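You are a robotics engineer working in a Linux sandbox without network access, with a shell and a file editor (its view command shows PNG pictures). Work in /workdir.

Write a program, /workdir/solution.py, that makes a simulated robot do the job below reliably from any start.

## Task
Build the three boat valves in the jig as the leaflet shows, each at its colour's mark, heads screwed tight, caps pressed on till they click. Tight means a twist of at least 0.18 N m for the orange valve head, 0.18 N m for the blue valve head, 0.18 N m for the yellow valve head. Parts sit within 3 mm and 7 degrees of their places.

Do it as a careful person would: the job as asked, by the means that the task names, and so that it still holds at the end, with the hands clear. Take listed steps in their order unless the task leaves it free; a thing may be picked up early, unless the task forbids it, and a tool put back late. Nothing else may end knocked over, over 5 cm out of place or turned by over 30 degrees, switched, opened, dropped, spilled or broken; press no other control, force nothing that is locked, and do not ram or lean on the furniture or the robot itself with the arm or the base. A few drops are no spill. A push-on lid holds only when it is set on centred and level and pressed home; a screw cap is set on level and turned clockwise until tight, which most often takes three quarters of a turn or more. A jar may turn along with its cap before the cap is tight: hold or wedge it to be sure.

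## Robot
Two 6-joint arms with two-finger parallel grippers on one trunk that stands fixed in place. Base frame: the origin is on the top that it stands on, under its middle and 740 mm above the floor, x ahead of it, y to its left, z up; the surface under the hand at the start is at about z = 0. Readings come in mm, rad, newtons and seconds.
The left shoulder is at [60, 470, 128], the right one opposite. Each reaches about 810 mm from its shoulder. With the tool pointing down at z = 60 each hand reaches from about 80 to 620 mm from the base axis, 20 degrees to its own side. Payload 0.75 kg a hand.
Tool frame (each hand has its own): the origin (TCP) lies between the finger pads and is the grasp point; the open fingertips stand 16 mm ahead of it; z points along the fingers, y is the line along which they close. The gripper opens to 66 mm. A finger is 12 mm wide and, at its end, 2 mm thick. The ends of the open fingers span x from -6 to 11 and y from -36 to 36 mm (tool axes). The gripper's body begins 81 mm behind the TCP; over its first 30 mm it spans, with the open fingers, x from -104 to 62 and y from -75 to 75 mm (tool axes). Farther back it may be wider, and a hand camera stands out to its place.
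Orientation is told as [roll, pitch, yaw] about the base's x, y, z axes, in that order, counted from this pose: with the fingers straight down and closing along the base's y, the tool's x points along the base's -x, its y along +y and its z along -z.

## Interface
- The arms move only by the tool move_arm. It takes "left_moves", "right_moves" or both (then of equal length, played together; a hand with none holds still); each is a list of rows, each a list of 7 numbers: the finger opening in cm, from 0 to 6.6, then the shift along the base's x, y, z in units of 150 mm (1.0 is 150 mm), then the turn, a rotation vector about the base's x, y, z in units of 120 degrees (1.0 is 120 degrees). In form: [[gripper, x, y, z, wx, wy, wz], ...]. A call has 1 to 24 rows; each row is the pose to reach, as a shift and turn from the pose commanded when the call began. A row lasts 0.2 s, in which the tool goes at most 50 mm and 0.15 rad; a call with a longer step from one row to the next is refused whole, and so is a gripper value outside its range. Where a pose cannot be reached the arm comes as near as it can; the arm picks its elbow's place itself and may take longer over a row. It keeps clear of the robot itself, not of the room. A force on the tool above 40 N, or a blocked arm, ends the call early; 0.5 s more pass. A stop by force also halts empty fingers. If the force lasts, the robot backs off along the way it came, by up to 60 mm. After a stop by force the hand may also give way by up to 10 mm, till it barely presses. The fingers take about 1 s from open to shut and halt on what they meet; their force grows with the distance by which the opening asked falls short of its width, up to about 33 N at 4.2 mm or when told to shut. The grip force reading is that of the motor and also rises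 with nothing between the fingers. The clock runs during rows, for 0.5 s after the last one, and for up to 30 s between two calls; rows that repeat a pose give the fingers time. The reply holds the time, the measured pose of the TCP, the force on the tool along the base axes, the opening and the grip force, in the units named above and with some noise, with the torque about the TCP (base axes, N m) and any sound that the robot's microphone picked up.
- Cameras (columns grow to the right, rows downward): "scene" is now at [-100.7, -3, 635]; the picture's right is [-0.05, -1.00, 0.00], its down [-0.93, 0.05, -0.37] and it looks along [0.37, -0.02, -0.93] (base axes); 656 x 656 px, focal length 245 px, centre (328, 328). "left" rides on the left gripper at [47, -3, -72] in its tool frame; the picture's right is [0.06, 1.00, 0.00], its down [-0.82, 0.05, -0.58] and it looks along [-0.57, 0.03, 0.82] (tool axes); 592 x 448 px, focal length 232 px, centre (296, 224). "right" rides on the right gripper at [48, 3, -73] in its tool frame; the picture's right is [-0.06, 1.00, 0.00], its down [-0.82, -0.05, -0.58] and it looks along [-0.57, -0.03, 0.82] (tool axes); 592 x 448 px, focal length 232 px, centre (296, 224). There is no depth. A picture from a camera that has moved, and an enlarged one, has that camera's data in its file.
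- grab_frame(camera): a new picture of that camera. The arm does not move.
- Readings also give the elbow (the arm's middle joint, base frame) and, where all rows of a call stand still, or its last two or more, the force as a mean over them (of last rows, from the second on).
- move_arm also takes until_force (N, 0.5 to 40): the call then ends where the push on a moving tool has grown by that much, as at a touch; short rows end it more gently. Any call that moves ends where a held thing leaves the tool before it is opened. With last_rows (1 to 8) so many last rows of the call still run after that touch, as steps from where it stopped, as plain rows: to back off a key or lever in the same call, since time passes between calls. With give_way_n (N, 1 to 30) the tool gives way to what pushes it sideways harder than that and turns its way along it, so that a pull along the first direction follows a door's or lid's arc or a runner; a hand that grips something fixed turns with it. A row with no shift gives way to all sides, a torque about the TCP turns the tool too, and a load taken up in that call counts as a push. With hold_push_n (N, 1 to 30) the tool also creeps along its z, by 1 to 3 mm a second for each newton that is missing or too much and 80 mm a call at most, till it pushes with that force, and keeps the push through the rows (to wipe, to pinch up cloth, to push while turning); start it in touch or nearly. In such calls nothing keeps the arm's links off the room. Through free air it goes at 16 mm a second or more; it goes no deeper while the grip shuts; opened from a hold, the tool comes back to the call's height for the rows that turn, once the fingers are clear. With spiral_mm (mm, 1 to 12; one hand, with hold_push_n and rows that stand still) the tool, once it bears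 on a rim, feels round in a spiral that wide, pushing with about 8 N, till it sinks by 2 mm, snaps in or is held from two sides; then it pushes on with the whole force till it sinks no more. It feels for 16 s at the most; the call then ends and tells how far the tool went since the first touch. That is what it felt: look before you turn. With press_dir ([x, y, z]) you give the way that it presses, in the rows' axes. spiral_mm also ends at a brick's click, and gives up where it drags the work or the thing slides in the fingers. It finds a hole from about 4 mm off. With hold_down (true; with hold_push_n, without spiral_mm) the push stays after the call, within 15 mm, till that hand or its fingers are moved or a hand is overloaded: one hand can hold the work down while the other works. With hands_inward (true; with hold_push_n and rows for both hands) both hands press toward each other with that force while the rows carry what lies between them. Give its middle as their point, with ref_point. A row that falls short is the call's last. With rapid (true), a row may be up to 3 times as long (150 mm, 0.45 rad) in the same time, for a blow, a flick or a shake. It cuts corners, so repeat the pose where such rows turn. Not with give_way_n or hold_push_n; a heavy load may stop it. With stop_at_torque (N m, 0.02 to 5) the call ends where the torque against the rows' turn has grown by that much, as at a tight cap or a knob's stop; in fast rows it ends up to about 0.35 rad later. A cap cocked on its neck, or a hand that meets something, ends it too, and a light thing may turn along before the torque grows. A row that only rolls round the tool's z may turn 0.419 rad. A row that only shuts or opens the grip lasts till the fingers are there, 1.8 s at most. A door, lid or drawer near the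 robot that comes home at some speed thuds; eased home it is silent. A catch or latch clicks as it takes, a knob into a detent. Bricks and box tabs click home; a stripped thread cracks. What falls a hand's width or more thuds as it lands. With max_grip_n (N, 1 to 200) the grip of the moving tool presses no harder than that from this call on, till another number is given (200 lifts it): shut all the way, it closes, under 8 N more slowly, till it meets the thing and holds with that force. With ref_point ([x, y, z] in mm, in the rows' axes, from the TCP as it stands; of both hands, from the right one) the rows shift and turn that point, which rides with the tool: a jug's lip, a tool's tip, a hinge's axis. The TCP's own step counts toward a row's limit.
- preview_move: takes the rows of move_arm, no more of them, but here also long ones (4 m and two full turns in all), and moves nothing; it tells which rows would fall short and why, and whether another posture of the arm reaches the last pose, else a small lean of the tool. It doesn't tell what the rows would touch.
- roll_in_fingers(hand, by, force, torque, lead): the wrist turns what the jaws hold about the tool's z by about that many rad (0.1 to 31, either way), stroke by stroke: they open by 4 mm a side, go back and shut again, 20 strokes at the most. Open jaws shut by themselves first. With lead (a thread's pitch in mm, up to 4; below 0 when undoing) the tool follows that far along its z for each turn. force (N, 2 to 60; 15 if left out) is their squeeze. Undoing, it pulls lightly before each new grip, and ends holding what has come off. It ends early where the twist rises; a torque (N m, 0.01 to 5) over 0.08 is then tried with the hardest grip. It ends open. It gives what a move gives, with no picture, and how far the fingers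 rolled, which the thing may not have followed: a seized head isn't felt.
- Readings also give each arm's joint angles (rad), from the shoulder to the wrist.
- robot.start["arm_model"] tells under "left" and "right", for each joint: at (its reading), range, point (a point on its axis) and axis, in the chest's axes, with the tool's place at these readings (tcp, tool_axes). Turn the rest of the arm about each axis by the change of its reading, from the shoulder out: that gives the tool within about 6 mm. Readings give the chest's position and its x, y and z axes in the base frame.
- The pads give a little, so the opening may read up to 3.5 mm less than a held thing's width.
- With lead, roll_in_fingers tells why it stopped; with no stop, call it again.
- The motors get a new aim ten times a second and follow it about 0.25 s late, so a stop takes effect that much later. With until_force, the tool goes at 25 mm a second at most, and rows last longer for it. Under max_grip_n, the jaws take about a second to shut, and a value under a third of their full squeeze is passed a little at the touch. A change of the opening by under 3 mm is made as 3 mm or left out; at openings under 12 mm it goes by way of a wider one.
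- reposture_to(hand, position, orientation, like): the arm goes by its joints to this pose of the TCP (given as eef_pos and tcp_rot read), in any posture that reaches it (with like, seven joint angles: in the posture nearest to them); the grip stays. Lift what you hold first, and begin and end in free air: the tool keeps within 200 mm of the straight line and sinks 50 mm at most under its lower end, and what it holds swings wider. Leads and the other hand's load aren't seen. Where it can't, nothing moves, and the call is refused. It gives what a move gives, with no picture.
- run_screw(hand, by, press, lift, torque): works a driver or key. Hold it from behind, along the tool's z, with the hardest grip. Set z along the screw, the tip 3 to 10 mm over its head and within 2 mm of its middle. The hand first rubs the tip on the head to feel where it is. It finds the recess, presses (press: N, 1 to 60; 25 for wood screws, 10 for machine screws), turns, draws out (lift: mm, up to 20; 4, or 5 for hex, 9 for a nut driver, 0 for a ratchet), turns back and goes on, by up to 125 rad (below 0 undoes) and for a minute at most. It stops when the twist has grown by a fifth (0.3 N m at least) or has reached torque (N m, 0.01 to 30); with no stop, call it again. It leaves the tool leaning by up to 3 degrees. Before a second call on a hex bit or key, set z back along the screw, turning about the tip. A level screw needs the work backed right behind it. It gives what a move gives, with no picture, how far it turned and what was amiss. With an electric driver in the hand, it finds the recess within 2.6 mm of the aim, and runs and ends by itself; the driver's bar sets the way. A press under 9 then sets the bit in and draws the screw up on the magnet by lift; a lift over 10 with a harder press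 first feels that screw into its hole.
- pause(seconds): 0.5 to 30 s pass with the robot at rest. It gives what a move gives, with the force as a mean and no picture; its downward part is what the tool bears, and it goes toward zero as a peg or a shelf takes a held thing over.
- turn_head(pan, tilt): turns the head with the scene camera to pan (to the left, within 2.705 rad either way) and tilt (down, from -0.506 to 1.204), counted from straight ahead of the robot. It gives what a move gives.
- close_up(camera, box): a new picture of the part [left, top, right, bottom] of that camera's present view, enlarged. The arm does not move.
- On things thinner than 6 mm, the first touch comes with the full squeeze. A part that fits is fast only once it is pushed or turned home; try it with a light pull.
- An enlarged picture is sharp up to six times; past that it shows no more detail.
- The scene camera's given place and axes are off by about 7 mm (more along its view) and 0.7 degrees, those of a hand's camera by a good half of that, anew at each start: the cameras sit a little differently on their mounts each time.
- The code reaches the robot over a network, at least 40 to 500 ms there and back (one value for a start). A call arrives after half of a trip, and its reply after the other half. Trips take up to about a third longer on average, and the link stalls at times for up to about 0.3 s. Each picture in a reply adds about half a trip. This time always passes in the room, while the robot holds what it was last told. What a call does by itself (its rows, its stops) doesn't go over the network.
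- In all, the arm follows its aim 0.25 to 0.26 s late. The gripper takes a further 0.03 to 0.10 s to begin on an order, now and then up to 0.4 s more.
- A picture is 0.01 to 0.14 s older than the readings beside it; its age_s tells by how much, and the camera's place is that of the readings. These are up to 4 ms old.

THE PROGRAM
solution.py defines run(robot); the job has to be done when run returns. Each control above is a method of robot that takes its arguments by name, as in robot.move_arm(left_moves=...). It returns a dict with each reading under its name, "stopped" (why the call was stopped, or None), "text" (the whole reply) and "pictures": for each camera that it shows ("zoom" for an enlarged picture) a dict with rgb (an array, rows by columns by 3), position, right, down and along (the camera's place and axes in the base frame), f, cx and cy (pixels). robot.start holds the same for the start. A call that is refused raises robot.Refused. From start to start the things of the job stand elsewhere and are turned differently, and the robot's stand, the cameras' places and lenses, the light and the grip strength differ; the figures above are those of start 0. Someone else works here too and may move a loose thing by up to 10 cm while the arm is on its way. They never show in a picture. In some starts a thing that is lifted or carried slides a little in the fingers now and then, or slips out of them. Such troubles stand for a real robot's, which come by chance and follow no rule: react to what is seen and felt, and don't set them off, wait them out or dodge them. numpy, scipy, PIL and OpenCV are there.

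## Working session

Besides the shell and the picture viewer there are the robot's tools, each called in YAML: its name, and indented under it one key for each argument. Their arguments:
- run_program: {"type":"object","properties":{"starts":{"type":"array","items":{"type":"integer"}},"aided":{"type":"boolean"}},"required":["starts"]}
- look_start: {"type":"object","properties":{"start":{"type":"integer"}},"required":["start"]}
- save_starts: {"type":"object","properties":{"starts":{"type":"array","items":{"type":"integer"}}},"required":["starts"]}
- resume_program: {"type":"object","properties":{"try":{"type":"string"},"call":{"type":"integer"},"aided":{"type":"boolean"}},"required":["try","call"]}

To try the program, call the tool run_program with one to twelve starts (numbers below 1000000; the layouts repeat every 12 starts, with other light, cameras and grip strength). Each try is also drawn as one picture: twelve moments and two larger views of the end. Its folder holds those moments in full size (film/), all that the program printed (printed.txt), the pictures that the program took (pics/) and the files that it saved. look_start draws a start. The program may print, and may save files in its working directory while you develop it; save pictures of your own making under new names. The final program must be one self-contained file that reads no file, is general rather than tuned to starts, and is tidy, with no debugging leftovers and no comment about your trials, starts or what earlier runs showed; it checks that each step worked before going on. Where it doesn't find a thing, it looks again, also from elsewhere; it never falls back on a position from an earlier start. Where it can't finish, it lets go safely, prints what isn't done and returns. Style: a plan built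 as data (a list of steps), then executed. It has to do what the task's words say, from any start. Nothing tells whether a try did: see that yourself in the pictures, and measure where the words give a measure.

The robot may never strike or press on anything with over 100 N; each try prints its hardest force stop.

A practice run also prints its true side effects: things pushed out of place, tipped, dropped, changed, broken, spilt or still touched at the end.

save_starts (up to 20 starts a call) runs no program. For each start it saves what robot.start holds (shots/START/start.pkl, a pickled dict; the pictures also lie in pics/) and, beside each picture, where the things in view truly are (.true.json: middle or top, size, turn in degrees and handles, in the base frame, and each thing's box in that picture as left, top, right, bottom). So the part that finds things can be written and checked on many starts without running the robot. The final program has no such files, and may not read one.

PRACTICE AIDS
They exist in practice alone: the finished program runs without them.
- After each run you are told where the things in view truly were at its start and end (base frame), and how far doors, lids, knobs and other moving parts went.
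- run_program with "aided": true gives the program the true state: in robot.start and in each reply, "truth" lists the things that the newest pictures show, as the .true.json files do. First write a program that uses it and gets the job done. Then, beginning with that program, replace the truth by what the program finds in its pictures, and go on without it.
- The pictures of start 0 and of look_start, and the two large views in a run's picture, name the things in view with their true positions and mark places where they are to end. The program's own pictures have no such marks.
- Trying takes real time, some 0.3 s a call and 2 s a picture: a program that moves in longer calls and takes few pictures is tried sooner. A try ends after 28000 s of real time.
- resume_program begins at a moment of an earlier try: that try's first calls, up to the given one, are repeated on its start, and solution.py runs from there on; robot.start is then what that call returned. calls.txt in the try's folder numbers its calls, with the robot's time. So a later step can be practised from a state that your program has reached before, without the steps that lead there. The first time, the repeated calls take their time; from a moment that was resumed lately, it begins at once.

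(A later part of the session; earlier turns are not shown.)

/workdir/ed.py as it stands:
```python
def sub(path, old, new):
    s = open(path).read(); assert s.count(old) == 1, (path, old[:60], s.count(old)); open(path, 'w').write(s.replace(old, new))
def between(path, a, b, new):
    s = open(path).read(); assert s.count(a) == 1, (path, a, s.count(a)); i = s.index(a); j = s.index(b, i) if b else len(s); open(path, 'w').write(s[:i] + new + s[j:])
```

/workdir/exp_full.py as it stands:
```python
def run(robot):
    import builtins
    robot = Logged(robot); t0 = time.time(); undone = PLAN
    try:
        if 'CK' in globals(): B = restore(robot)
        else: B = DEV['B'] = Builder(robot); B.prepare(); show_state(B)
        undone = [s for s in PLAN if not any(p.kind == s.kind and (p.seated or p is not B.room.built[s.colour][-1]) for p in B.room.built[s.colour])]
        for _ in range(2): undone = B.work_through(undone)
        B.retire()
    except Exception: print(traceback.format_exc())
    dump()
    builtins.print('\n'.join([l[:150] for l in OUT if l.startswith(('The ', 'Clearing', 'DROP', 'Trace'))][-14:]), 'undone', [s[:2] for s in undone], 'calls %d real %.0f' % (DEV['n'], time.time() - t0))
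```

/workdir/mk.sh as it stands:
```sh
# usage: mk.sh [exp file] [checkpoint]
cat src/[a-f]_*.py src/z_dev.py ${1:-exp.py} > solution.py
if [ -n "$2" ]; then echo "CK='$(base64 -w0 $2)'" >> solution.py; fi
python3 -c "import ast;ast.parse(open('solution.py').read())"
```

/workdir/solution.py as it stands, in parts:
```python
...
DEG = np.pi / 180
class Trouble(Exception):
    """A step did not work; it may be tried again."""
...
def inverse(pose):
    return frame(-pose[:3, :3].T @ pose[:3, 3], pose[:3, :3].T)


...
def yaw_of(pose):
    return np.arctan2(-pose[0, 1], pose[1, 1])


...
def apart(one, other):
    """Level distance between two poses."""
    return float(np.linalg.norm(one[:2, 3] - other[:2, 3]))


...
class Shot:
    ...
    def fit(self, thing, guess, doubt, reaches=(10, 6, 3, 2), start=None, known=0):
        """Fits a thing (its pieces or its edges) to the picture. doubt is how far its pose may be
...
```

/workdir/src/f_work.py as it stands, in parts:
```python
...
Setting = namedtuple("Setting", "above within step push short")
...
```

```bash
cd /workdir && cat src/e_look.py src/z_dev.py
```

```text
# ------------------------------------------------------------------ looking

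KINDS_OF = {**{colour: ("base", "head", "cap") for colour in COLOURS}, "white": ("poppet",), "black": ("seal",)}


def shade_of(colour):
    """The mask that shows a part of this colour even where it lies on the dark jig."""
    return "rubber" if colour == "black" else colour


def spin_doubt(part, doubt):
    """Only a base shows how it is turned."""
    return doubt if part.kind == "base" else 1e-3


class Observer:
    """Takes pictures, and keeps the calibration and the room up to date from them."""

    def __init__(self, robot):
        self.robot = robot
        self.arms = [Arm(robot, side) for side in ("left", "right")]
        self.calibration = Calibration(self.arms)
        self.room = Room(self.arms, self.calibration)
        self.balance, self.overview = {}, None

    def shot(self, name, picture, camera_now):
        shot = Shot(picture, camera_now, self.balance.get(name))
        self.balance[name] = shot.balance
        return shot

    def scene_shot(self, box=None):
        reply = self.robot.close_up(camera="scene", box=box) if box else self.robot.grab_frame(camera="scene")
        picture = reply["pictures"]["zoom" if box else "scene"]
        shot = self.shot("scene", picture, lambda: camera_of(picture) @ nudge(self.calibration.scene_error))
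        shot.tell_rubber_from(self.calibration.jig)
        return shot

    def table_shot(self, xs, ys):
        """An enlarged picture of a part of the table."""
        pixels, size = self.overview.project([(x, y, 0) for x in xs for y in ys]), self.overview.size
        half = min(np.ptp(pixels, axis=0).max() / 2, size.min() / 2)
        middle = np.clip((pixels.min(0) + pixels.max(0)) / 2, half, size - half)
        return self.scene_shot([int(value) for value in (*(middle - half), *(middle + half))])

    def hand_shot(self, arm, hide_fingers=True):
        picture = self.robot.grab_frame(camera=arm.side)["pictures"][arm.side]
        joints = arm.solve(camera_of(picture) @ inverse(arm.mount), arm.joints)
        arm.joints = joints = arm.joints if joints is None else joints
        shot = self.shot(arm.side, picture, lambda: arm.eye(joints))
        for loop in finger_outlines(arm.width) if hide_fingers else ():
            shot.block(shot.project(loop, arm.tool))
        shot.tell_rubber_from(self.calibration.jig)
        return shot

    def learn(self, shot, fit, true_pose, **options):
        """Calibrates on a thing fitted in a shot; true_pose(seen) tells where it must be.
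        Returns where the thing is now seen, or None if the fit is not plausible."""
        relative = inverse(shot.camera) @ fit.pose

        def miss():
            seen = shot.camera_now() @ relative
            return change_of(inverse(seen) @ true_pose(seen))
        plausible = self.calibration.learn(miss, fit, **options)
        shot.camera = shot.camera_now()
        return shot.camera @ relative if plausible else None

    def learn_jig(self, shot, guess):
        """Calibrates on the jig in a shot. Returns whether it was seen."""
        fit = shot.fit(jig_pieces(self.room.pocket_of), guess, [30, 30, 30, 0.1, 0.1, 0.1], (14, 12, 8, 5, 3, 2, 2))
        trace("jig", shot, fit)
        return fit.support > 0.5 and fit.count > 60 and self.learn(shot, fit, lambda _: self.calibration.jig) is not None

    def learn_fingers(self, arm):
        """Calibrates a hand's camera on its own fingers. Returns whether they were seen."""
        shot = self.hand_shot(arm, hide_fingers=False)
        fit = shot.fit(finger_edges(arm.width), arm.tool, [6, 6, 6, 0.006, 0.006, 0.006], (24, 16, 8, 4, 2))
        trace("fingers", shot, fit)
        return fit.support > 0.5 and self.learn(shot, fit, lambda _: arm.tool, noise=(0.1, 0.002)) is not None

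    def find_jig(self):
        for tilt in (1.05, 1.2, 0.9):
            self.robot.turn_head(pan=0.0, tilt=tilt)
            self.overview = self.scene_shot()
            shot = self.table_shot((20, 700), (-330, 330))
            marks = marks_in(shot)
            if marks:
                pose, self.room.pocket_of = marks
                self.calibration.jig_place[:] = (*pose[:2, 3], 0, yaw_of(pose))
                if self.learn_jig(shot, pose):
                    self.overview.camera = self.overview.camera_now()
                    self.room.leaflet, self.room.rail = table_ends(self.overview)
                    return
        raise Trouble("the jig is not to be seen")

    def unexplained(self, shot, shade):
        """A copy of a shot in which all that is known to have this shade is hidden."""
        rest = copy.copy(shot)
        rest.clear = shot.clear.copy()
        rest.hide([part for part in self.room.parts if part.likely and shade_of(part.colour) == shade])
        if shade in COLOURS:
            mark = rectangle(MARK_X, self.room.pocket_of[shade], *np.add(MARK_HALF, 1.5), JIG_TOP)
            rest.block(rest.project(mark, self.calibration.jig))
        return rest

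    def take_in(self, shots):
        """Notes the parts that stand on the table, and where else patches of the parts' colours are."""
        self.room.add([Part(kind, colour, pose, score) for shot in shots for colour, kinds in KINDS_OF.items()
                       for score, kind, pose in shot.standing_parts(kinds, colour, self.room.on_free_table)])
        for shot in shots:
            for colour in KINDS_OF:
                rest = self.unexplained(shot, shade_of(colour))
                for place, size in rest.patches(shade_of(colour), 12):
                    in_the_open = self.room.on_free_table(place[:2]) and rest.table_share(place[:2], 45) > 0.35
                    if size < 110 and (in_the_open or self.room.off_jig(place) < 25):
                        self.room.patches.append((colour, place))

    def survey(self, afresh=True):
        """Lists the loose parts that the scene camera sees."""
        if afresh:
            self.room.loose, self.room.patches = [], []
        self.take_in([self.table_shot((-100, 650), ys) for ys in ((170, 640), (-240, 240), (-640, -170))])
        note("survey", [(str(p), np.round(p.pose[:2, 3]).tolist(), round(p.score, 2)) for p in self.room.loose])
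        note("patches", sorted({(c, *(np.round(p[:2] / 20) * 20).astype(int).tolist()) for c, p in self.room.patches}))

    def find_lying(self, shots, kind, colour, near):
        """The part of a kind that two shots show near a place, however it lies, or None."""
        shade, found = shade_of(colour), []
        pieces, doubt = part_pieces(kind, shade), [8, 8, 8, 0.25, 0.25, 0.3 if kind == "base" else 1e-3]
        first, second = (self.unexplained(shot, shade) for shot in shots)
        tried = []  # dev
        for place in first.crowds(shade, near, RADIUS[kind]):
            floors = (0, JIG_TOP, JIG_TOP + 18) if self.room.off_jig(place) < 20 else (0,)
            guesses = (guess for guess in first.lying_guesses(kind, shade, place, floors) if self.room.has_room(kind, guess[1]))
            guesses = [(-score - second.match(kind, shade, pose, 6)[0], pose) for score, pose in islice(guesses, 80)]
            for pose in by_cost(guesses)[:30]:
                fits = [Fit(pose, 0, 0, 0)]
                for shot, reaches in zip(shots * 2, ((8, 5, 3), (10, 6, 4, 3), (4, 2), (3, 2))):
                    fits.append(shot.fit(pieces, fits[-1].pose, doubt, reaches, known=0.3 * fits[-1].weight))
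                pose, support = fits[-1].pose, np.mean([fit.support for fit in fits[-2:]])
                cover = np.mean([shot.match(kind, shade, pose, 2)[0] for shot in (first, second)])
                part = Part(kind, colour, pose, 1.0)
                tried.append((round(sum(map(evidence, fits[-2:]))), np.round(carry(pose, (0, 0, HEIGHT[kind] / 2))).tolist(), round(tilt_of(pose) / DEG), round(cover, 2), round(support, 2), self.room.bears(part)))  # dev
                if cover > 0.2 and support > 0.62 and self.room.bears(part):
                    found.append((-sum(map(evidence, fits[-2:])), part))
        note("lying", len(tried), sorted(tried, reverse=True)[:1])
        if not found:
            return None
        best = by_cost(found)[0]
        trace("lying " + str(best), shots[1], Fit(best.pose, best.score, 0, 0), pieces)
        if best.standing:
            best.pose = on_table(best.pose)
        return best

    def measure_lying(self, shot, part):
        """Measures a part that does not stand on the table in a hand's shot. Returns whether it is there."""
        pieces, up = part_pieces(part.kind, shade_of(part.colour)), np.r_[part.pose[2, :3], 0, 0, 0]
        fit = shot.fit(pieces, part.pose, [2, 2, 2, 0.04, 0.04, spin_doubt(part, 0.05)], (8, 5, 3, 2), known=2 * np.outer(up, up))
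        trace("lying " + str(part), shot, fit, pieces)
        if fit.support > 0.45:
            part.pose = fit.pose
        return fit.support > 0.45

    def measure_standing(self, shot, part):
        """Measures a part on the table in a hand's shot. Returns whether it is there, the right way up."""
        score, pose = shot.match(part.kind, part.colour, part.pose, int(18 * shot.scale_at(part.pose[:3, 3])))
        doubt = [4, 4, 3, 0.03, 0.03, spin_doubt(part, 0.3)]
        fit = shot.fit(part.pieces, pose, doubt, (8, 5, 3, 2))
        trace("%.2f %s" % (score, part), shot, fit, part.pieces)
        if score < 0.5 or fit.support < 0.5:
            return False
        if part.kind != "seal":
            flipped = shot.fit(part.pieces, lifted(pose, HEIGHT[part.kind]) @ POINT_DOWN, doubt, (8, 5, 3, 2))
            note("flipped", part.kind, round(evidence(fit)), round(evidence(flipped)), round(flipped.support, 2))
            if evidence(flipped) > 0.88 * evidence(fit):
                return False
        seen = self.learn(shot, fit, on_table, rows=slice(2, 5), noise=(1.0, 0.01))
        if seen is None:
            return False
        fit = shot.fit(part.pieces, on_table(seen), [4, 4, 0.2, 0.003, 0.003, spin_doubt(part, 0.3)], (3, 2))
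        part.pose = on_table(fit.pose)
        return True

    @staticmethod
    def measure_held(shot, arm):
        """Measures how a part sits in the fingers, and hides it in the shot.
        Returns how far it is from where it was taken to be."""
        part, before = arm.part, arm.held
        fit = shot.fit(part.pieces, arm.tool @ arm.held, [2, 2, 0.7, 0.008, 0.008, spin_doubt(part, 0.06)], (10, 6, 4, 2, 2))
        trace("held " + str(part), shot, fit, part.pieces)
        note("held change", gap(arm.held, inverse(arm.tool) @ fit.pose), arm.width)
        if fit.support < 0.45:
            return np.inf
        arm.held, part.pose = inverse(arm.tool) @ fit.pose, fit.pose
        shot.hide([part])
        return np.linalg.norm(gap(before, arm.held)[:3])

    def measure_valve(self, shot, colour):
        """Where a valve's foot is as this shot has it: that of its base, or else its pocket's floor."""
        built, clear = self.room.built[colour], shot.clear.copy()
        shot.hide(self.room.parts)
        fit = shot.fit(jig_pieces(self.room.pocket_of), self.calibration.jig, [4, 4, 2, 0.005, 0.005, 0.01], (10, 8, 5, 3, 2))
        trace("jig", shot, fit)
        shot.clear = clear
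        if fit.support < 0.5 or fit.count < 40:
            raise Trouble("the jig is not to be seen")
        foot = fit.pose @ inverse(self.calibration.jig) @ self.room.pocket(colour)
        note("jig off", gap(self.room.pocket(colour), foot))
        if not built:
            return foot
        pieces = valve_pieces(built)
        fit = shot.fit(pieces, foot, [1.5, 1.5, 0.1, 0.002, 0.002, 0.04], (6, 4, 3, 2))
        trace(colour + " base", shot, fit, pieces)
        note("base off", gap(foot, fit.pose))
        if fit.support < 0.45:
            raise Trouble(f"the {colour} valve does not look as it should")
        return fit.pose

    def measure_top(self, shot, colour, foot):
        """How the newest part sits on its valve, as a pose over the foot, or None if it is not there."""
        part = self.room.built[colour][-1]
        neck, fits = shot.outline(SHAPES["base"][-1], foot), []
        starts = [(height, 0, 0) for height in np.arange(SEAT[part.kind], ENTRY[part.kind] + 1, 4)]
        if part.kind == "seal":
            starts += [(REST["seal"] - 17 * tilt, tilt, way) for tilt in (0.14, 0.3) for way in np.arange(6) * 60 * DEG]
        for height, tilt, way in starts:
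            pose = guess = foot @ frame((0, 0, height), turn((tilt * np.sin(way), -tilt * np.cos(way), 0)))
            sway = 0.15 if part.kind == "seal" else 0.03
            for reaches in ((5, 3), (3, 2)):
                edges = shot.edges(part.pieces, pose)
                x, y, z = carry(inverse(foot) @ pose, edges.points).T
                seen = (z > NECK_TOP - 1) | (np.hypot(x, y) < 8)
                seen |= depth_inside(neck, shot.project(edges.points, pose)) < -2.5
                fit = shot.fit(Edges(*(rows[seen] for rows in edges)), guess, [0.5, 0.5, 4, sway, sway, 1e-3], reaches, pose)
                pose = fit.pose
            fits.append(fit)
        fit = max(fits, key=lambda fit: fit.support * min(fit.count, 90))
        trace("top " + str(part), shot, fit, part.pieces)
        note("top", (inverse(foot) @ fit.pose)[:3, 3], stack(foot[:3, 3]))
        return inverse(foot) @ fit.pose if fit.support > 0.45 else None


# ---- development wrapper
import pickle, time, traceback
from PIL import Image
np.set_printoptions(precision=2, suppress=True, linewidth=190)
LOG = []; DEV = {'n': 0, 'k': 0}
class Logged:
    def __init__(s, robot):
        s.r = robot; s.start = robot.start; s.Refused = robot.Refused; s.truth = robot.start.get('truth'); s.last = robot.start; DEV['robot'] = s
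    def __getattr__(s, name):
        def call(**kw):
            r = getattr(s.r, name)(**kw); DEV['n'] += 1
            if r.get('truth'): s.truth = r['truth']
            if 'time' in r: s.last = r
            for p in r.get('pictures', {}).values(): DEV['pic'] = p
            LOG.append(dict(n=DEV['n'], call=name, args=kw, reply={k: v for k, v in r.items() if k != 'pictures'}))
            if r.get('stopped'): note('STOPPED', r['stopped'])
            if 'time' in r:
                rest = r['text'].split('head pan, tilt:')[-1].split('\n')[1:]
                if rest: note('TEXT', rest)
            return r
        return call
def dump():
    if 'CK' not in globals(): pickle.dump(DEV['robot'].start, open('start.pkl', 'wb'))
    pickle.dump(LOG, open('log.pkl', 'wb')); pickle.dump(SHOTS, open('shots.pkl', 'wb'))
OUT = []
def print(*a):
    OUT.append(' '.join(str(x) for x in a)); open('notes.txt', 'a').write(OUT[-1] + '\n')
def note(*a):
    a = [x * [1, 1, 1, 1 / DEG, 1 / DEG, 1 / DEG] if isinstance(x, np.ndarray) and x.shape == (6,) else x for x in a]
    print('[%d]' % DEV['n'], *a)
def trace(tag, shot, fit, pieces=None):
    DEV['k'] += 1
    extra = ''
    T = DEV['robot'].truth
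    if T and pieces is not None:
        T = T['things'] if isinstance(T, dict) else T
        w = tag.split(); c = [t for t in T if t['name'].split()[0] == w[-2:][0] and t['name'].split()[-1] == w[-1]]
        if c:
            m = carry(fit.pose, (0, 0, HEIGHT[w[-1]] / 2)); t = min(c, key=lambda t: np.linalg.norm(t['centre'] - m))
            extra = 'TRUE %s yaw %s tilt %s err %s' % (t['centre'], t['yaw'], t.get('tilt'), m - t['centre'])
    note('#%d' % DEV['k'], tag, 'sup %.2f n %d' % (fit.support, fit.count), fit.pose[:3, 3], 'yaw %.1f tilt %.1f' % (yaw_of(fit.pose) / DEG, tilt_of(fit.pose) / DEG), extra)
    im = np.clip(shot.rgb * (0.6 + 0.4 * shot.clear[..., None]), 0, 255).astype(np.uint8)
    try:
        e = finger_edges(66) if tag == 'fingers' else shot.edges(pieces or jig_pieces(DEV['B'].room.pocket_of), fit.pose)
        for p in shot.project(e.points, fit.pose):
            if abs(p).max() < 3000: cv2.circle(im, (int(p[0] * 16 - 8), int(p[1] * 16 - 8)), 12, (255, 0, 255), -1, cv2.LINE_AA, 4)
    except Exception as x: print('trace', x)
    Image.fromarray(im).save('t%03d.jpg' % DEV['k'], quality=88)
def show_state(B):
    for a in B.arms: print(a.side, 'offsets', a.offsets / DEG, 'mount', a.mount_error * [1, 1, 1, 57.3, 57.3, 57.3], 'play', a.play * 1000)
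    print('scene', B.calibration.scene_error * [1, 1, 1, 57.3, 57.3, 57.3], 'jig', B.calibration.jig_place * [1, 1, 1, 57.3])
    print('leaflet', None if B.room.leaflet is None else (B.room.leaflet[:2, 3], round(yaw_of(B.room.leaflet) / DEG, 1)), 'rail', B.room.rail)
    print('loose', [(str(p), np.round(p.pose[:2, 3]).tolist()) for p in B.room.loose])

def checkpoint(B):
    d = dict(arms=[{k: v for k, v in a.__dict__.items() if k not in ('robot', 'part', 'reply')} for a in B.arms],
             parts=[a.part and a.part.__dict__ for a in B.arms], state=B.calibration.state, root=B.calibration.root,
             loose=[p.__dict__ for p in B.room.loose], built={c: [p.__dict__ for p in v] for c, v in B.room.built.items()},
             room={k: getattr(B.room, k) for k in ('pocket_of', 'leaflet', 'rail', 'misses', 'patches')}, lost=B.lost and B.lost.__dict__, upset=B.upset, balance=B.balance, n=DEV['n'], k=DEV['k'],
             last={k: v for k, v in DEV['robot'].last.items() if k != 'pictures'},
             over=dict(camera=B.overview.camera, focal=B.overview.focal, centre=B.overview.centre, size=B.overview.size))
    pickle.dump(d, open('ck_%d.pkl' % DEV['n'], 'wb'))
def restore(robot):
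    import base64
    d = pickle.loads(base64.b64decode(CK)); B = Builder.__new__(Builder); B.robot = robot; B.arms = []
    def part(p):
        o = Part.__new__(Part); o.score = 1; o.seated = p['kind'] != 'seal' or p['pose'][2, 3] < 35; o.__dict__.update(p); return o
    for a, p in zip(d['arms'], d['parts']):
        A = Arm.__new__(Arm); A.__dict__.update(a); A.clicked = False; A.clockwise = -np.sign(A.axes[5, 2]); A.robot = robot; A.part = p and part(p); A.reply = d['last']; B.arms.append(A)
    B.calibration = Calibration(B.arms); B.calibration.state[:] = d['state']; B.calibration.root = d['root']
    B.room = Room(B.arms, B.calibration); B.room.__dict__.update(d['room']); B.room.loose = [part(p) for p in d['loose']]
    B.room.built = {c: [part(p) for p in v] for c, v in d['built'].items()}; B.balance = d['balance']; B.lost = d.get('lost') and part(d['lost']); B.upset = d.get('upset', True)
    B.overview = Shot.__new__(Shot); B.overview.__dict__.update(d['over']); DEV.update(n=d['n'], k=d['k'], B=B); robot.last = d['last']
    return B
def tr(kind, near):
    c = [t for t in DEV['robot'].truth if t['name'].endswith(kind)]
    if not c: return None
    t = min(c, key=lambda t: np.linalg.norm(np.array(t['centre'][:2]) - near[:2])); return t['centre'], t['tilt'], t['yaw'], t['foot_top_z']
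def force(arm):
    return arm.reading('mean force') if arm.side + '_mean force' in arm.reply else arm.reading('contact_force')
def stack(near):
    if not DEV['robot'].truth: return ''
    return [(t['name'].split()[-1], t['centre'], t['yaw'], t['tilt']) for t in DEV['robot'].truth if np.hypot(*(np.array(t['centre'][:2]) - near[:2])) < 30]
def history(first, side, near, kinds):
    for e in LOG:
        r = e['reply']
        if e['n'] > first and r.get('truth') and side + '_eef_pos' in r:
            print(e['n'], r[side + '_eef_pos'], r[side + '_grip_width'], r[side + '_grip_force'], r[side + '_contact_force'], r.get('heard') or '',
                  [(t['name'].split()[-1], t['centre'], t['tilt']) for t in r['truth'] if t['name'].split()[-1] in kinds and np.hypot(*(np.array(t['centre'][:2]) - near[:2])) < 30])
SHOTS = []
_hand_shot = Observer.hand_shot
def hand_shot_logged(self, arm, *a, **k):
    shot = _hand_shot(self, arm, *a, **k); p = DEV['pic']
    SHOTS.append(dict(n=DEV['n'], k=DEV['k'], png=cv2.imencode('.png', np.asarray(p['rgb'], np.uint8))[1], pic={k: p[k] for k in ('f', 'cx', 'cy')}, camera=shot.camera.copy(),
                      balance=shot.balance, tool=arm.tool, width=arm.width, side=arm.side, truth=DEV['robot'].truth, jig=self.calibration.jig, pocket_of=dict(self.room.pocket_of),
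                      part=arm.part and dict(arm.part.__dict__), held=arm.held.copy(), loose=[dict(p.__dict__) for p in self.room.loose],
                      built={c: [dict(p.__dict__) for p in v] for c, v in self.room.built.items()}))
    return shot
Observer.hand_shot = hand_shot_logged
```

```bash
cd /workdir && sed -n 1,330p src/f_work.py
```

```text
# ------------------------------------------------------------------ fetching parts

# How a part is held: its width there, the fingertips' height on it, the pads' height when the fingers
# lie across it, the squeeze, and how far beside its axis the fingers meet.
# A seal is taken by its wall, so that it stays round.
Hold = namedtuple("Hold", "width tips across squeeze aside")
HOLDS = {
    "base": Hold(34.8, 23.5, 33.0, 25, 0.0),
    "poppet": Hold(12.0, 18.0, 16.0, 15, 0.0),
    "seal": Hold(5.0, 2.5, 4.0, 15, 21.0),
    "head": Hold(48.6, 3.5, 8.0, 25, 0.0),
    "cap": Hold(35.0, 4.0, 8.0, 12, 0.0),
}
PAD_MIDDLE, PAD_DEPTH = 2.8, 4.0
HOVER = 60.0
TURNS = np.arange(-11, 13) * 15 * DEG
SLANTS = np.arange(-48, 49, 8) * DEG
TOPPLES = 52 * DEG      # a part that leans by less than this falls upright


def tips_at(height, yaw, forward=PAD_MIDDLE):
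    """The tool's pose with the fingertips this high over the origin."""
    return upright(0, 0, height, yaw) @ POINT_DOWN @ frame((-forward, 0, -TIP_AHEAD))


def leaning(yaw, lean):
    return frame(axes=turn((0, 0, yaw)) @ turn((0, -lean, 0)))


def grips_on(part, most_lean):
    """Tool poses that hold a part, as (cost, pose) pairs. The fingers close across the part's axis and
    not far from level; the less they lean away from that axis, the better."""
    hold, tilt = HOLDS[part.kind], tilt_of(part.pose)
    seat = frame(part.pose[:3, 3]) @ leaning(heading(part.pose[:3, 2]), -tilt)
    points, floor = hand_points(hold.width), max(part.points[:, 2].min(), 0)
    for yaw in TURNS[np.abs(np.sin(tilt) * np.sin(TURNS)) < (0.7 if part.kind == "seal" else 0.4)]:
        leans = wrap(np.arctan2(np.sin(tilt) * np.cos(yaw), np.cos(tilt)) + SLANTS)
        for lean in leans[np.abs(leans) < most_lean]:
            height = np.interp(abs(lean), (0, np.pi / 2), (hold.tips + PAD_DEPTH, hold.across))
            tool = seat @ lifted(leaning(yaw, lean), height) @ tips_at(-PAD_DEPTH, 0) @ frame((0, -hold.aside, 0))
            sunk = floor + 2.4 - carry(tool, points)[:, 2].min()
            if sunk < 4:
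                yield 30 * abs(lean) + 10 * abs(tool[2, 1]), lifted(tool, max(sunk, 0))


def ways_to_stand(arm, spot):
    """Tool poses that stand the held part on a spot, as (cost, pose) pairs. A part that is held too far
    askew for that is left to fall upright, or else is laid on its side."""
    lean, level = np.arctan2(arm.held[0, 2], -arm.held[2, 2]), inverse(arm.held)
    side = np.sign(lean) * np.pi / 2
    rests = [lean - np.clip(lean, -slant, slant) for slant in SLANTS[-4:]] + [side] * int(abs(lean - side) < SLANTS[-1])
    for rest in set(rests):
        tool = frame(axes=turn(-rest * level[:3, 1])) @ level
        tool = lifted(tool, -carry(tool @ arm.held, part_points(arm.part.kind))[:, 2].min())
        cost = 30 * abs(rest) if abs(rest) < TOPPLES else 50 + 100 * abs(rest - side)
        if rest == 0 or carry(tool, hand_points(arm.width))[:, 2].min() > 0:
            yield from ((cost, spot @ upright(0, 0, 0, yaw) @ tool) for yaw in TURNS)


def opening_for(kind):
    return min(HOLDS[kind].width + 18, OPEN)


def holds_on(arm):
    return arm.part is not None and abs(arm.width - HOLDS[arm.part.kind].width) < 3.5


def awkwardness(posture):
    return abs(posture[5]) + 10 * max(0.9 - posture[2], 0)


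class Handler(Observer):
    """Moves the arms about the room, and picks parts up and puts them down."""

    lost, side_seen = None, 0.0

    def travel(self, arm, posture, **options):
        """Swings an arm to a posture, as low as there is room for."""
        points = hand_points(arm.opening)
        if arm.part:
            points = np.vstack([hand_points(arm.width), carry(arm.held, part_points(arm.part.kind))])

        def raised(joints, height):
            tool = lifted(arm.forward(joints + arm.offsets), height)
            for pull in (0, 0.06, 0.12, 0.2, 0.3):
                found = arm.posture_for(frame((*(pull * (arm.shoulder - tool[:2, 3])), 0)) @ tool)
                if found is not None:
                    return np.r_[found[:5], joints[5] + wrap(found[5] - joints[5])]
            return joints

        def room_on(path):
            samples = np.vstack([np.linspace(a, b, int(np.abs(b - a).max() / 0.06) + 2)[1:]
                                 for a, b in zip([arm.joints] + path, path)])
            clouds = (carry(arm.forward(joints + arm.offsets), points) for joints in samples)
            return min(min(self.room.clearance(cloud), cloud[:, 2].min() - 28) for cloud in clouds)
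        if posture is None:
            raise Trouble(f"the {arm.side} hand cannot reach there")
        best = None
        for height in (0, 30, 60, 110, 170):
            path = [raised(arm.joints, height), raised(posture, height), posture] if height else [posture]
            room = room_on(path)
            if best is None or room > best[0] + 2:
                best = room, path
            if room > 14:
                break
        note("travel", arm.side, "%.0f" % best[0], len(best[1]))
        arm.follow(best[1], pace=30 if arm.part else 40, **options)

    def park(self, arm):
        posture = arm.posture_for(upright(*(arm.shoulder + (270, 0)), 230) @ POINT_DOWN)
        if np.abs(posture - arm.joints).max() > 0.1:
            self.travel(arm, posture)

    def make_way_for(self, arm):
        for other in self.arms:
            if other is not arm:
                self.park(other)

    def calibrate(self, arm):
        """Finds how the arm and its camera truly stand, from its own fingers and views of the jig."""
        sign, fingers, learnt = np.sign(arm.shoulder[1]), self.learn_fingers(arm), 0
        for x, y, z, yaw, lean in ((-30, 90, 190, -0.6, 0), (-20, 110, 100, 0.1, 0), (40, 170, 100, -2.0, 0),
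                                   (0, 260, 130, -1.5, 0.5), (70, 140, 130, -2.9, 0.0), (-50, 150, 90, -0.9, 0)):
            view = self.calibration.jig @ upright(x, sign * y, z, sign * yaw) @ nudge([0, 0, 0, 0, -lean, 0]) @ POINT_DOWN
            for pull in np.arange(0, 0.5, 0.04):
                goal = frame((*(pull * (arm.shoulder - view[:2, 3])), 0)) @ view
                posture = arm.posture_for(goal)
                if posture is not None and self.room.clearance(carry(goal, hand_points(OPEN))) > 25:
                    self.travel(arm, posture, rests=3)
                    fingers = fingers or self.learn_fingers(arm)
                    shot = self.hand_shot(arm)
                    learnt += self.learn_jig(shot, jig_near(shot, self.calibration.jig, self.room.pocket_of))
                    break
        self.park(arm)
        if learnt < 3 or not fingers:
            raise Trouble(f"the {arm.side} hand could not be calibrated")

    def roomy(self, arm, options, opening, without=(), hover=HOVER):
        """Of some (cost, tool pose) pairs, the poses that the arm reaches clear of the room, the best first."""
        points, found = hand_points(opening), []
        for cost, tool in options:
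            posture = arm.posture_for(lifted(tool, hover))
            room = 0 if posture is None else self.room.clearance(carry(tool, points), without)
            if room > 1.5:
                found.append((cost + max(12 - room, 0) + awkwardness(posture), tool))
        return by_cost(found)

    def choose(self, arm, *terms, **more):
        """The best of the roomy tool poses that is clear of the robot itself, or None."""
        tools = self.roomy(arm, *terms, **more)
        if tools:
            self.make_way_for(arm)
        return next(filter(arm.allows, tools[:8] + tools[8::3]), None)

    def pick(self, arm, part, grip):
        """Picks a part up with the tool at about this pose."""
        hold, standing = HOLDS[part.kind], part.standing
        grip = frame(-carry(part.pose, (0, 0, hold.across))) @ grip

        def tool(height):
            return lifted(frame(carry(part.pose, (0, 0, hold.across))) @ grip, height)

        def look():
            if not (self.measure_standing if standing else self.measure_lying)(self.hand_shot(arm), part):
                self.room.misses.append(part.pose)
                self.lost = part
                raise Trouble(f"the {part} is not where it was")
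        arm.opening = opening_for(part.kind)
        self.travel(arm, arm.posture_for(tool(HOVER)), rests=2)
        look()
        depth = part.points[:, 2].max() - carry(tool(0), (PAD_MIDDLE, 0, TIP_AHEAD))[2]
        arm.slide(tool(max(depth + 8, 16)), rests=2)
        look()
        if arm.land(tool(0), 1.8) > 2.5:
            raise Trouble(f"the fingers do not get round the {part}")
        arm.grip(0.0, hold.squeeze)
        note("gripped", arm.width, arm.reading("grip_force"))
        arm.held = inverse(arm.tool) @ part.pose
        arm.held[1, 3] -= carry(arm.held, (0, 0, hold.across))[1] - hold.aside
        arm.part = part
        if not holds_on(arm) or (self.measure_held(self.hand_shot(arm), arm) > 6 and standing):
            arm.part, self.lost = None, part
            raise Trouble(f"the fingers missed the {part}")
        note("tips", carry(inverse(arm.held), (PAD_MIDDLE, 0, TIP_AHEAD)))
        self.room.take(part)
        part.score = 1.0
        arm.rise(48)

    def hover(self, arm, tool, height):
        """Brings the hand to some height over a pose."""
        self.travel(arm, arm.posture_for(lifted(tool, height + 12)))
        arm.slide(lifted(tool, height), rests=2)

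    @staticmethod
    def let_go(arm, pose, margin):
        """Leaves the held part at a pose."""
        part, arm.part = arm.part, None
        part.pose = pose
        arm.grip(min(HOLDS[part.kind].width + margin, OPEN))
        arm.rise(35)

    def free_spots(self, arm, taker):
        """Places on the table where the held part could be left for the taker, the best first."""
        options, tried = [], []
        for place in np.mgrid[45:520:15.0, -405:406:15.0].reshape(2, -1).T:
            spot = upright(*place)
            room = self.room.clearance(np.array([[*place, 1.0]])) - RADIUS[arm.part.kind]
            near, far = sorted((arm.distance_to(spot), taker.distance_to(spot)))
            if room > 12 and arm.distance_to(spot) < 600 and far < 700:
                cramped = 2 * max(40 - room, 0) + max(160 - np.linalg.norm(place), 0) + max(240 - near, 0)
                options.append((2 * cramped + max(far - 450, 0) + 100 * (far > 560) + apart(spot, arm.tool) / 10, spot))
        for spot in by_cost(options):
            if all(apart(spot, other) > 28 for other in tried):
                tried.append(spot)
                yield spot

    def put_down(self, arm, taker):
        """Stands the held part on the table where the taker can pick it up."""
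        part, opening = arm.part, opening_for(arm.part.kind)
        shot = self.table_shot((-100, 650), (-420, 420))
        shot.hide([Part(part.kind, part.colour, arm.tool @ arm.held, 1)])
        self.take_in([shot])
        for spot in self.free_spots(arm, taker):
            grips = grips_on(Part(part.kind, part.colour, spot, 1), DEG if taker is arm else np.pi)
            tool = self.choose(arm, ways_to_stand(arm, spot), opening, hover=47)
            if tool is not None and self.roomy(taker, grips, opening):
                break
        else:
            raise Trouble(f"there is no room to set the {part} down")
        note("spot", spot[:2, 3], tilt_of(tool @ arm.held) / DEG)
        self.hover(arm, tool, 35)
        arm.slide(lifted(tool, 9), pace=6)
        arm.press(lifted(tool, -4), 5, 2.0)
        pose = arm.tool @ arm.held
        self.let_go(arm, on_table(pose), 14)
        if tilt_of(pose) < 20 * DEG:
            self.room.put(part)
        else:
            self.lost = part

    def fitters(self, colour):
        """The arms that can work on a valve, the nearer first."""
        pocket = self.room.pocket(colour)
        arms = sorted(self.arms, key=lambda arm: arm.distance_to(pocket))
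        return arms[:1] + [arm for arm in arms[1:] if arm.distance_to(pocket) < 545]

    def examine(self, kind, colour, place):
        """Looks closely at a place for a part that may lie there anyhow, each time from another side."""
        spot, self.side_seen = upright(*place[:2], 25), self.side_seen + 2.4
        views = [(30 * abs(slant) + 2 * np.cos(yaw - self.side_seen), spot @ leaning(yaw, slant) @ tips_at(85, 0, 22))
                 for yaw in TURNS[::2] for slant in SLANTS[2:-2:2]]
        for arm in sorted(self.arms, key=lambda arm: abs(arm.distance_to(spot) - 350)):
            view = self.choose(arm, views, OPEN, hover=25)
            if view is not None:
                arm.opening, shots = OPEN, []
                self.travel(arm, arm.posture_for(view))
                for aside in (-30, 30):
                    arm.slide(view @ frame((0, aside, 0)), rests=3)
                    shots.append(self.hand_shot(arm))
                part = self.find_lying(shots, kind, colour, place)
                if part is not None:
                    self.room.put(part)
                    shots[0].hide([part])
                    self.take_in(shots[:1])
                return

    def look_around(self):
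        """Looks over the table from many sides, with the arms in ever other places. Yields after each look."""
        for bearing in (0.0, 0.7, -0.7, 1.4, -1.4):
            for arm in self.arms:
                angle = -np.sign(arm.shoulder[1]) * bearing
                posture = arm.posture_for(upright(*arm.shoulder, 210, angle) @ frame((300, 0, 0)) @ POINT_DOWN)
                if posture is not None:
                    self.make_way_for(arm)
                    self.travel(arm, posture, rests=3)
                    self.take_in([self.hand_shot(arm)])
                    self.survey(afresh=False)
                    yield

    def search(self, kind, colour):
        """Looks for a part where it was lost, at patches of its colour, on the jig and all round.
        Yields after each look."""
        examined = []

        def look_at(places):
            for place in places:
                if all(np.linalg.norm(place[:2] - other[:2]) > 45 for other in examined):
                    examined.append(place)
                    self.examine(kind, colour, place)
                    yield

        def patches():
            return [place for shade, place in self.room.patches if shade == colour]
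        if self.lost:
            nearby = [(apart(frame(place), self.lost.pose), place) for place in patches()]
            yield from look_at(by_cost(nearby + [(100, self.lost.pose[:3, 3])]))
        yield from look_at(patches())
        for _ in self.look_around():
            yield
            yield from look_at(patches())
        yield from look_at(self.room.pocket(valve)[:3, 3] for valve in COLOURS)

    def candidates(self, kind, valve):
        """The loose parts that may serve for a valve. Searches while there is no likely one,
        or a lost one is not accounted for. Those that lie amiss come before all others."""
        colour = {"poppet": "white", "seal": "black"}.get(kind, valve)
        lacking = sum(all(part.kind != kind for part in built) for built in self.room.built.values())
        needed = lacking if self.lost and colour != valve else 1

        def known():
            return [part for part in self.room.loose if (part.kind, part.colour) == (kind, colour)]

        def likely():
            return [part for part in known() if part.likely]
        if len(likely()) < needed:
            for _ in self.search(kind, colour):
                if len(likely()) >= needed:
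                    break
        if not known():
            raise Missing(f"no {kind} for the {valve} valve is to be seen")
        amiss = [part for part in likely() if not part.standing]
        self.lost = amiss[0] if amiss else None
        return amiss or likely() or [max(known(), key=lambda part: part.score)]

    def fetch(self, kind, valve):
        """Picks up a part for a valve, and returns the arm. A part that cannot be taken straight from above
        by an arm that reaches the valve is first stood on the table where it can."""
        fitters = self.fitters(valve)
```

```bash
cd /workdir && sed -n 331,640p src/f_work.py
```

```text
        others = [arm for arm in self.arms if arm not in fitters]
        for _ in range(6):
            parts = sorted(self.candidates(kind, valve), key=lambda part: fitters[0].distance_to(part.pose))
            ways = [(part, arm, DEG) for part in parts for arm in fitters if part.standing]
            direct = len(ways)
            ways += [(part, arm, tilt_of(part.pose) - 28 * DEG) for part in parts for arm in fitters + others]
            ways += [(part, arm, np.pi) for arms in (fitters, others) for part in parts for arm in arms]
            for index, (part, arm, most_lean) in enumerate(ways):
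                grip = self.choose(arm, grips_on(part, most_lean), opening_for(kind), [part])
                if grip is not None:
                    break
            else:
                raise Trouble(f"the {parts[0]} cannot be reached")
            note("fetch", part, arm.side, index < direct, "slant %.0f" % (180 - tilt_of(grip) / DEG))
            self.pick(arm, part, grip)
            if index < direct:
                return arm
            self.put_down(arm, arm if arm in fitters else fitters[0])
        raise Trouble(f"the {kind} for the {valve} valve cannot be brought within reach")


# ------------------------------------------------------------------ building

# How far above its entry a part is lined up and how exactly, the steps in which it goes down, the push that
# sets it on, and how far short it may stop. A head catches on its thread at a touch, and would lift the base.
Setting = namedtuple("Setting", "above within step push short")
SETTINGS = {
    "base": Setting(2.0, 1.2, 2.0, 7, 3.5),
    "poppet": Setting(2.0, 1.1, 2.5, 6, 3.5),
    "seal": Setting(4.0, 0.8, 1.2, 5, 3.5),
    "head": Setting(6.0, 0.8, 1.2, 6, 10.0),
    "cap": Setting(2.0, 1.2, 2.5, 7, 3.5),
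}
HOME_PUSH = 32.0
SCREW_PUSH = 5.0
TWIST = 0.3
WRIST_RANGE = 2.6


class Builder(Handler):
    """The steps of the leaflet."""

    upset = False

    def set_on(self, arm, colour, fussy):
        """Sets the held part on its valve, or a base into its pocket. When fussy, it will not
        do so with a part that has slid in the fingers."""
        part, kind, setting = arm.part, arm.part.kind, SETTINGS[arm.part.kind]
        entry = lifted(self.room.pocket(colour), ENTRY[kind])
        options = [(0, entry @ upright(0, 0, 0, yaw) @ inverse(arm.held)) for yaw in ([0, np.pi] if kind == "base" else TURNS)]
        over = self.choose(arm, options, opening_for(kind), self.room.built[colour], hover=28)
        if over is None:
            raise Trouble(f"there is no room to set the {part} on")
        self.hover(arm, over, 16)
        shot = self.hand_shot(arm)
        if self.measure_held(shot, arm) > (1.2 if fussy else 5):
            raise Trouble(f"the {part} has slid in the fingers")
        foot = self.measure_valve(shot, colour)
        spin = yaw_of(inverse(foot) @ part.pose)
        foot = foot @ upright(0, 0, 0, spin - wrap(spin, np.pi) if kind == "base" else spin)

        def tool(height):
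            return foot @ frame((0, 0, height)) @ inverse(arm.held)
        arm.land(tool(ENTRY[kind] + setting.above), setting.within)
        arm.clicked, lowest = False, REST[kind] - 1
        if kind == "seal":      # the inner fingertip has to stay above the neck
            lowest = max(lowest, NECK_TOP + 1.2 - carry(inverse(arm.held), (PAD_MIDDLE, 0, TIP_AHEAD))[2])
        left = arm.press(tool(lowest), setting.push, setting.step)
        note("set", part, left)
        if left > setting.short:
            raise Trouble(f"the {part} does not go into place")
        self.let_go(arm, lifted(self.room.pocket(colour), REST[kind]), 8)
        self.room.built[colour].append(part)
        part.seated = kind == "cap" and arm.clicked

    def hover_empty(self, arm, colour, tool, opening):
        """Brings the empty hand to 20 mm over a pose that is given from a valve's foot."""
        self.make_way_for(arm)
        arm.opening = opening
        goal = frame(self.room.pocket(colour)[:3, 3]) @ tool
        posture = arm.posture_for(lifted(goal, 32))
        if posture is None or apart(arm.tool, goal) > 40:
            self.travel(arm, posture)
        else:
            arm.follow([posture])
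        arm.slide(lifted(goal, 20), rests=2)

    def inspect(self, arm, colour):
        """Looks at a valve from where the hand is, and from other sides before its newest part is given up.
        Returns the valve's foot and that part's pose over it, both in the base frame's axes."""
        built, foot = self.room.built[colour], None
        for attempt in range(3):
            if attempt:
                top = ENTRY[built[-1].kind] + HEIGHT[built[-1].kind]
                self.hover_empty(arm, colour, tips_at(top, self.across(arm, colour) + 2 * attempt - 3), 50)
            shot = self.hand_shot(arm)
            try:
                foot = self.measure_valve(shot, colour)
            except Trouble:
                continue
            top = self.measure_top(shot, colour, foot) if len(built) > 1 else np.eye(4)
            if top is not None:
                level = foot @ upright(0, 0, 0, -yaw_of(foot))
                top = inverse(level) @ foot @ top
                built[-1].pose = frame(self.room.pocket(colour)[:3, 3]) @ top
                return level, top
        if foot is None and len(built) > 1:
            raise Trouble(f"the {colour} valve is not in its pocket")
        self.lost = built.pop()
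        raise Trouble(f"the {self.lost} is not where it was set")

    def across(self, arm, colour):
        """The turn at which the fingers stand in line with the arm's reach, over a valve."""
        return arm.toward(self.room.pocket(colour)[:3, 3]) - arm.clockwise * np.pi / 2

    def check_seat(self, arm, colour):
        part = self.room.built[colour][-1]
        if self.inspect(arm, colour)[1][2, 3] > SEAT[part.kind] + 6:
            raise Trouble(f"the {part} has not dropped into place")
        part.seated = True

    def seat_seal(self, arm, colour):
        """Presses the seal down the neck with both fingertips, along its slant if it hangs askew."""
        seal, yaw = self.room.built[colour][-1], self.across(arm, colour)
        for _ in range(8):
            self.hover_empty(arm, colour, tips_at(REST["seal"] + HEIGHT["seal"], yaw), 39.0)
            foot, ring = self.inspect(arm, colour)
            seal.seated = ring[2, 3] < SEAT["seal"] + 2.2 and tilt_of(ring) < 12 * DEG
            if seal.seated:
                return
            *aside, top = carry(ring, (0, 0, HEIGHT["seal"]))
            twist = wrap(np.arctan2(-aside[0], aside[1]) - yaw, np.pi)
            note("seal", np.array(aside), top, twist / DEG)
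            if np.hypot(*aside) > 1.4 and abs(twist) > 30 * DEG:
                yaw = arm.toward(foot[:3, 3]) + wrap(yaw + twist - arm.toward(foot[:3, 3]), np.pi)
                continue
            foot = foot @ frame((*np.multiply(aside, 0.45), 0))
            arm.land(foot @ tips_at(top + 21 * tilt_of(ring) + 2, yaw), 0.8)
            left = arm.press(foot @ tips_at(SEAT["seal"] + HEIGHT["seal"] - 1, yaw), HOME_PUSH)
            note("pushed", seal, left, arm.clicked)
            arm.rise(35)
        raise Trouble(f"the {colour} valve's seal does not go down")

    def press_cap(self, arm, colour):
        """Presses on the cap with both fingertips till it clicks."""
        cap, yaw = self.room.built[colour][-1], self.across(arm, colour)
        self.hover_empty(arm, colour, tips_at(REST["cap"] + HEIGHT["cap"], yaw), 14.0)
        foot, lid = self.inspect(arm, colour)
        if cap.seated:
            return
        foot = foot @ frame((*lid[:2, 3], 0))
        arm.slide(foot @ tips_at(lid[2, 3] + HEIGHT["cap"] + 7, yaw), pace=4)
        arm.clicked = False
        left = arm.press(foot @ tips_at(SEAT["cap"] + HEIGHT["cap"] - 4, yaw), HOME_PUSH, 2.0, till_click=True)
        note("pushed", cap, left, arm.clicked)
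        arm.rise(25)
        cap.seated = arm.clicked
        if not cap.seated:
            raise Trouble(f"the {cap} does not click")

    def screw_head(self, arm, colour):
        """Turns the head clockwise, stroke by stroke, till it is tight. The hand bears down meanwhile,
        which keeps the base in its pocket."""
        head, tips, idle = self.room.built[colour][-1], HOLDS["head"].tips, []
        self.hover_empty(arm, colour, tips_at(REST["head"] + tips + 10, self.across(arm, colour), 0), opening_for("head"))
        for _ in range(8):
            arm.roll(-WRIST_RANGE - arm.clockwise * arm.joints[5])
            foot, top = self.inspect(arm, colour)
            arm.land(foot @ tips_at(max(top[2, 3], SEAT["head"]) + tips + 1, yaw_of(arm.tool), 0), 1.2)
            arm.grip(0.0, 15)
            start = arm.joints[5]  # dev
            try:
                arm.roll(2 * WRIST_RANGE - 0.4, 0.13, SCREW_PUSH, stop_at_torque=0.12)
                idle.append(arm.reading("torque")[2])
                tight = False
            except Stopped:
                tight = apart(arm.tool, foot) < 3 and self.tighten(arm, np.median(idle) if idle else 0.07)
            note("stroke", abs(arm.joints[5] - start), arm.tool[:3, 3] - foot[:3, 3], arm.reading("torque"), force(arm))
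            arm.grip(opening_for("head"))
            arm.rise(25)
            if tight:
                head.seated = self.inspect(arm, colour)[1][2, 3] < SEAT["head"] + 2.5
                if head.seated:
                    return
        raise Trouble(f"the {head} does not screw down tight")

    @staticmethod
    def tighten(arm, idle):
        """Winds the wrist up against the head with the hardest grip. Returns whether the twist was reached."""
        arm.grip(0.0)
        width, twist = arm.width, 0.0
        for _ in range(24):
            arm.roll(0.04 if twist < 0.1 else 0.02, push=SCREW_PUSH)
            note("tighten %.3f %.2f %.2f %.1f" % (arm.aim[5] - arm.joints[5], arm.reading("torque")[2], idle, arm.width), arm.tool[:3, 3], force(arm))
            twist = arm.reading("torque")[2] - idle
            if twist > TWIST or arm.width < width - 0.8 or arm.clockwise * arm.joints[5] > WRIST_RANGE + 0.3:
                break
        arm.roll(-abs(arm.aim[5] - arm.joints[5]))
        return twist > TWIST

    def prepare(self):
        for arm in self.arms:
            self.park(arm)
        self.find_jig()
        self.survey()
        for arm in self.arms:
            self.calibrate(arm)
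        self.survey()

    def note_losses(self, colour):
        """Notes where a part has left the fingers. One that fell right on its valve may sit there well enough."""
        for arm in self.arms:
            if arm.part and not holds_on(arm):
                part, arm.part = arm.part, None
                part.pose = arm.tool @ arm.held
                if apart(part.pose, self.room.pocket(colour)) < 8:
                    self.room.built[colour].append(part)
                else:
                    self.lost = part

    def clear_hands(self):
        """Frees the hands and takes them out of the way."""
        for arm in self.arms:
            if holds_on(arm):
                arm.rise(20)
                self.put_down(arm, arm)
            elif arm.tool[2, 3] < 150:
                arm.part = None
                arm.grip(min(arm.width + 8, OPEN))
                arm.rise(40)
            arm.part = None
            self.park(arm)

    def retire(self):
        """Ends the work with the hands empty and clear. What cannot be put down elsewhere is lowered where it is."""
        for attempt in range(3):
            try:
                for arm in self.arms:
                    if attempt and holds_on(arm):
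                        arm.press(lifted(arm.tool, -arm.tool[2, 3]), 5, 4.0)
                        self.let_go(arm, arm.tool @ arm.held, 14)
                return self.clear_hands()
            except Trouble as trouble:
                print(f"Clearing the hands: {trouble}")

    def carry_out(self, step):
        """Does one step of the plan, trying again after trouble. Returns whether it is done."""
        built = self.room.built[step.colour]
        for attempt in range(10):
            checkpoint(self)
            try:
                if self.upset:
                    self.clear_hands()
                    self.survey()
                    self.upset = False
                arm = self.fitters(step.colour)[0]
                if step.kind not in [part.kind for part in built]:
                    arm = self.fetch(step.kind, step.colour)
                    self.set_on(arm, step.colour, fussy=attempt < 5)
                step.finish(self, arm, step.colour)
                return True
            except Trouble as trouble:
                print(f"The {step.colour} valve's {step.kind}, attempt {attempt + 1}: {trouble}")
                self.upset = True
                self.note_losses(step.colour)
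                if isinstance(trouble, Missing):
                    break
        return False

    def work_through(self, steps):
        """Does steps in their order, but none on a valve whose step before is not done. Returns those left."""
        left = []
        for step in steps:
            note("=====", step.kind, step.colour)
            if step.colour in [other.colour for other in left] or not self.carry_out(step):
                left.append(step)
        return left


# ------------------------------------------------------------------ the plan

# A step fetches a part, sets it on the valve of a colour, and finishes it off and checks it.
Step = namedtuple("Step", "kind colour finish")
PLAN = [Step(kind, colour, finish)
        for kind, finish in (("base", Builder.check_seat), ("poppet", Builder.check_seat), ("seal", Builder.seat_seal),
                             ("head", Builder.screw_head), ("cap", Builder.press_cap))
        for colour in COLOURS]


def run(robot):
    builder, undone = Builder(robot), PLAN
    try:
        builder.prepare()
        for _ in range(2):
            undone = builder.work_through(undone)
    except Trouble as trouble:
        print(f"The work cannot begin: {trouble}")
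    builder.retire()
    for step in undone:
        print(f"Not done: the {step.colour} valve's {step.kind}")
    if not undone:
        print("All three valves are built.")
```

```bash
cd /workdir && cat > /tmp/e1.py <<'EOF'
from ed import *
sub('src/e_look.py', '''        if fit.support < 0.45:
            raise Trouble(f"the {colour} valve does not look as it should")
''', '''        askew = apart(foot, fit.pose) > 2.3 or abs(yaw_of(inverse(foot) @ fit.pose)) > 3.3 * DEG
        if fit.support < 0.45 or (askew and not built[0].seated):
            raise Trouble(f"the {colour} valve does not look as it should")
''')
sub('src/f_work.py', 'Setting(2.0, 1.2, 2.0, 7, 3.5)', 'Setting(2.0, 1.2, 2.0, 7, 2.2)')
EOF
cp /tmp/e1.py ./e1_.py && python3 e1_.py && rm e1_.py && sh mk.sh exp_full.py && python3 -c "import ast;ast.parse(open('solution.py').read())"
```

```text
(no output)
```

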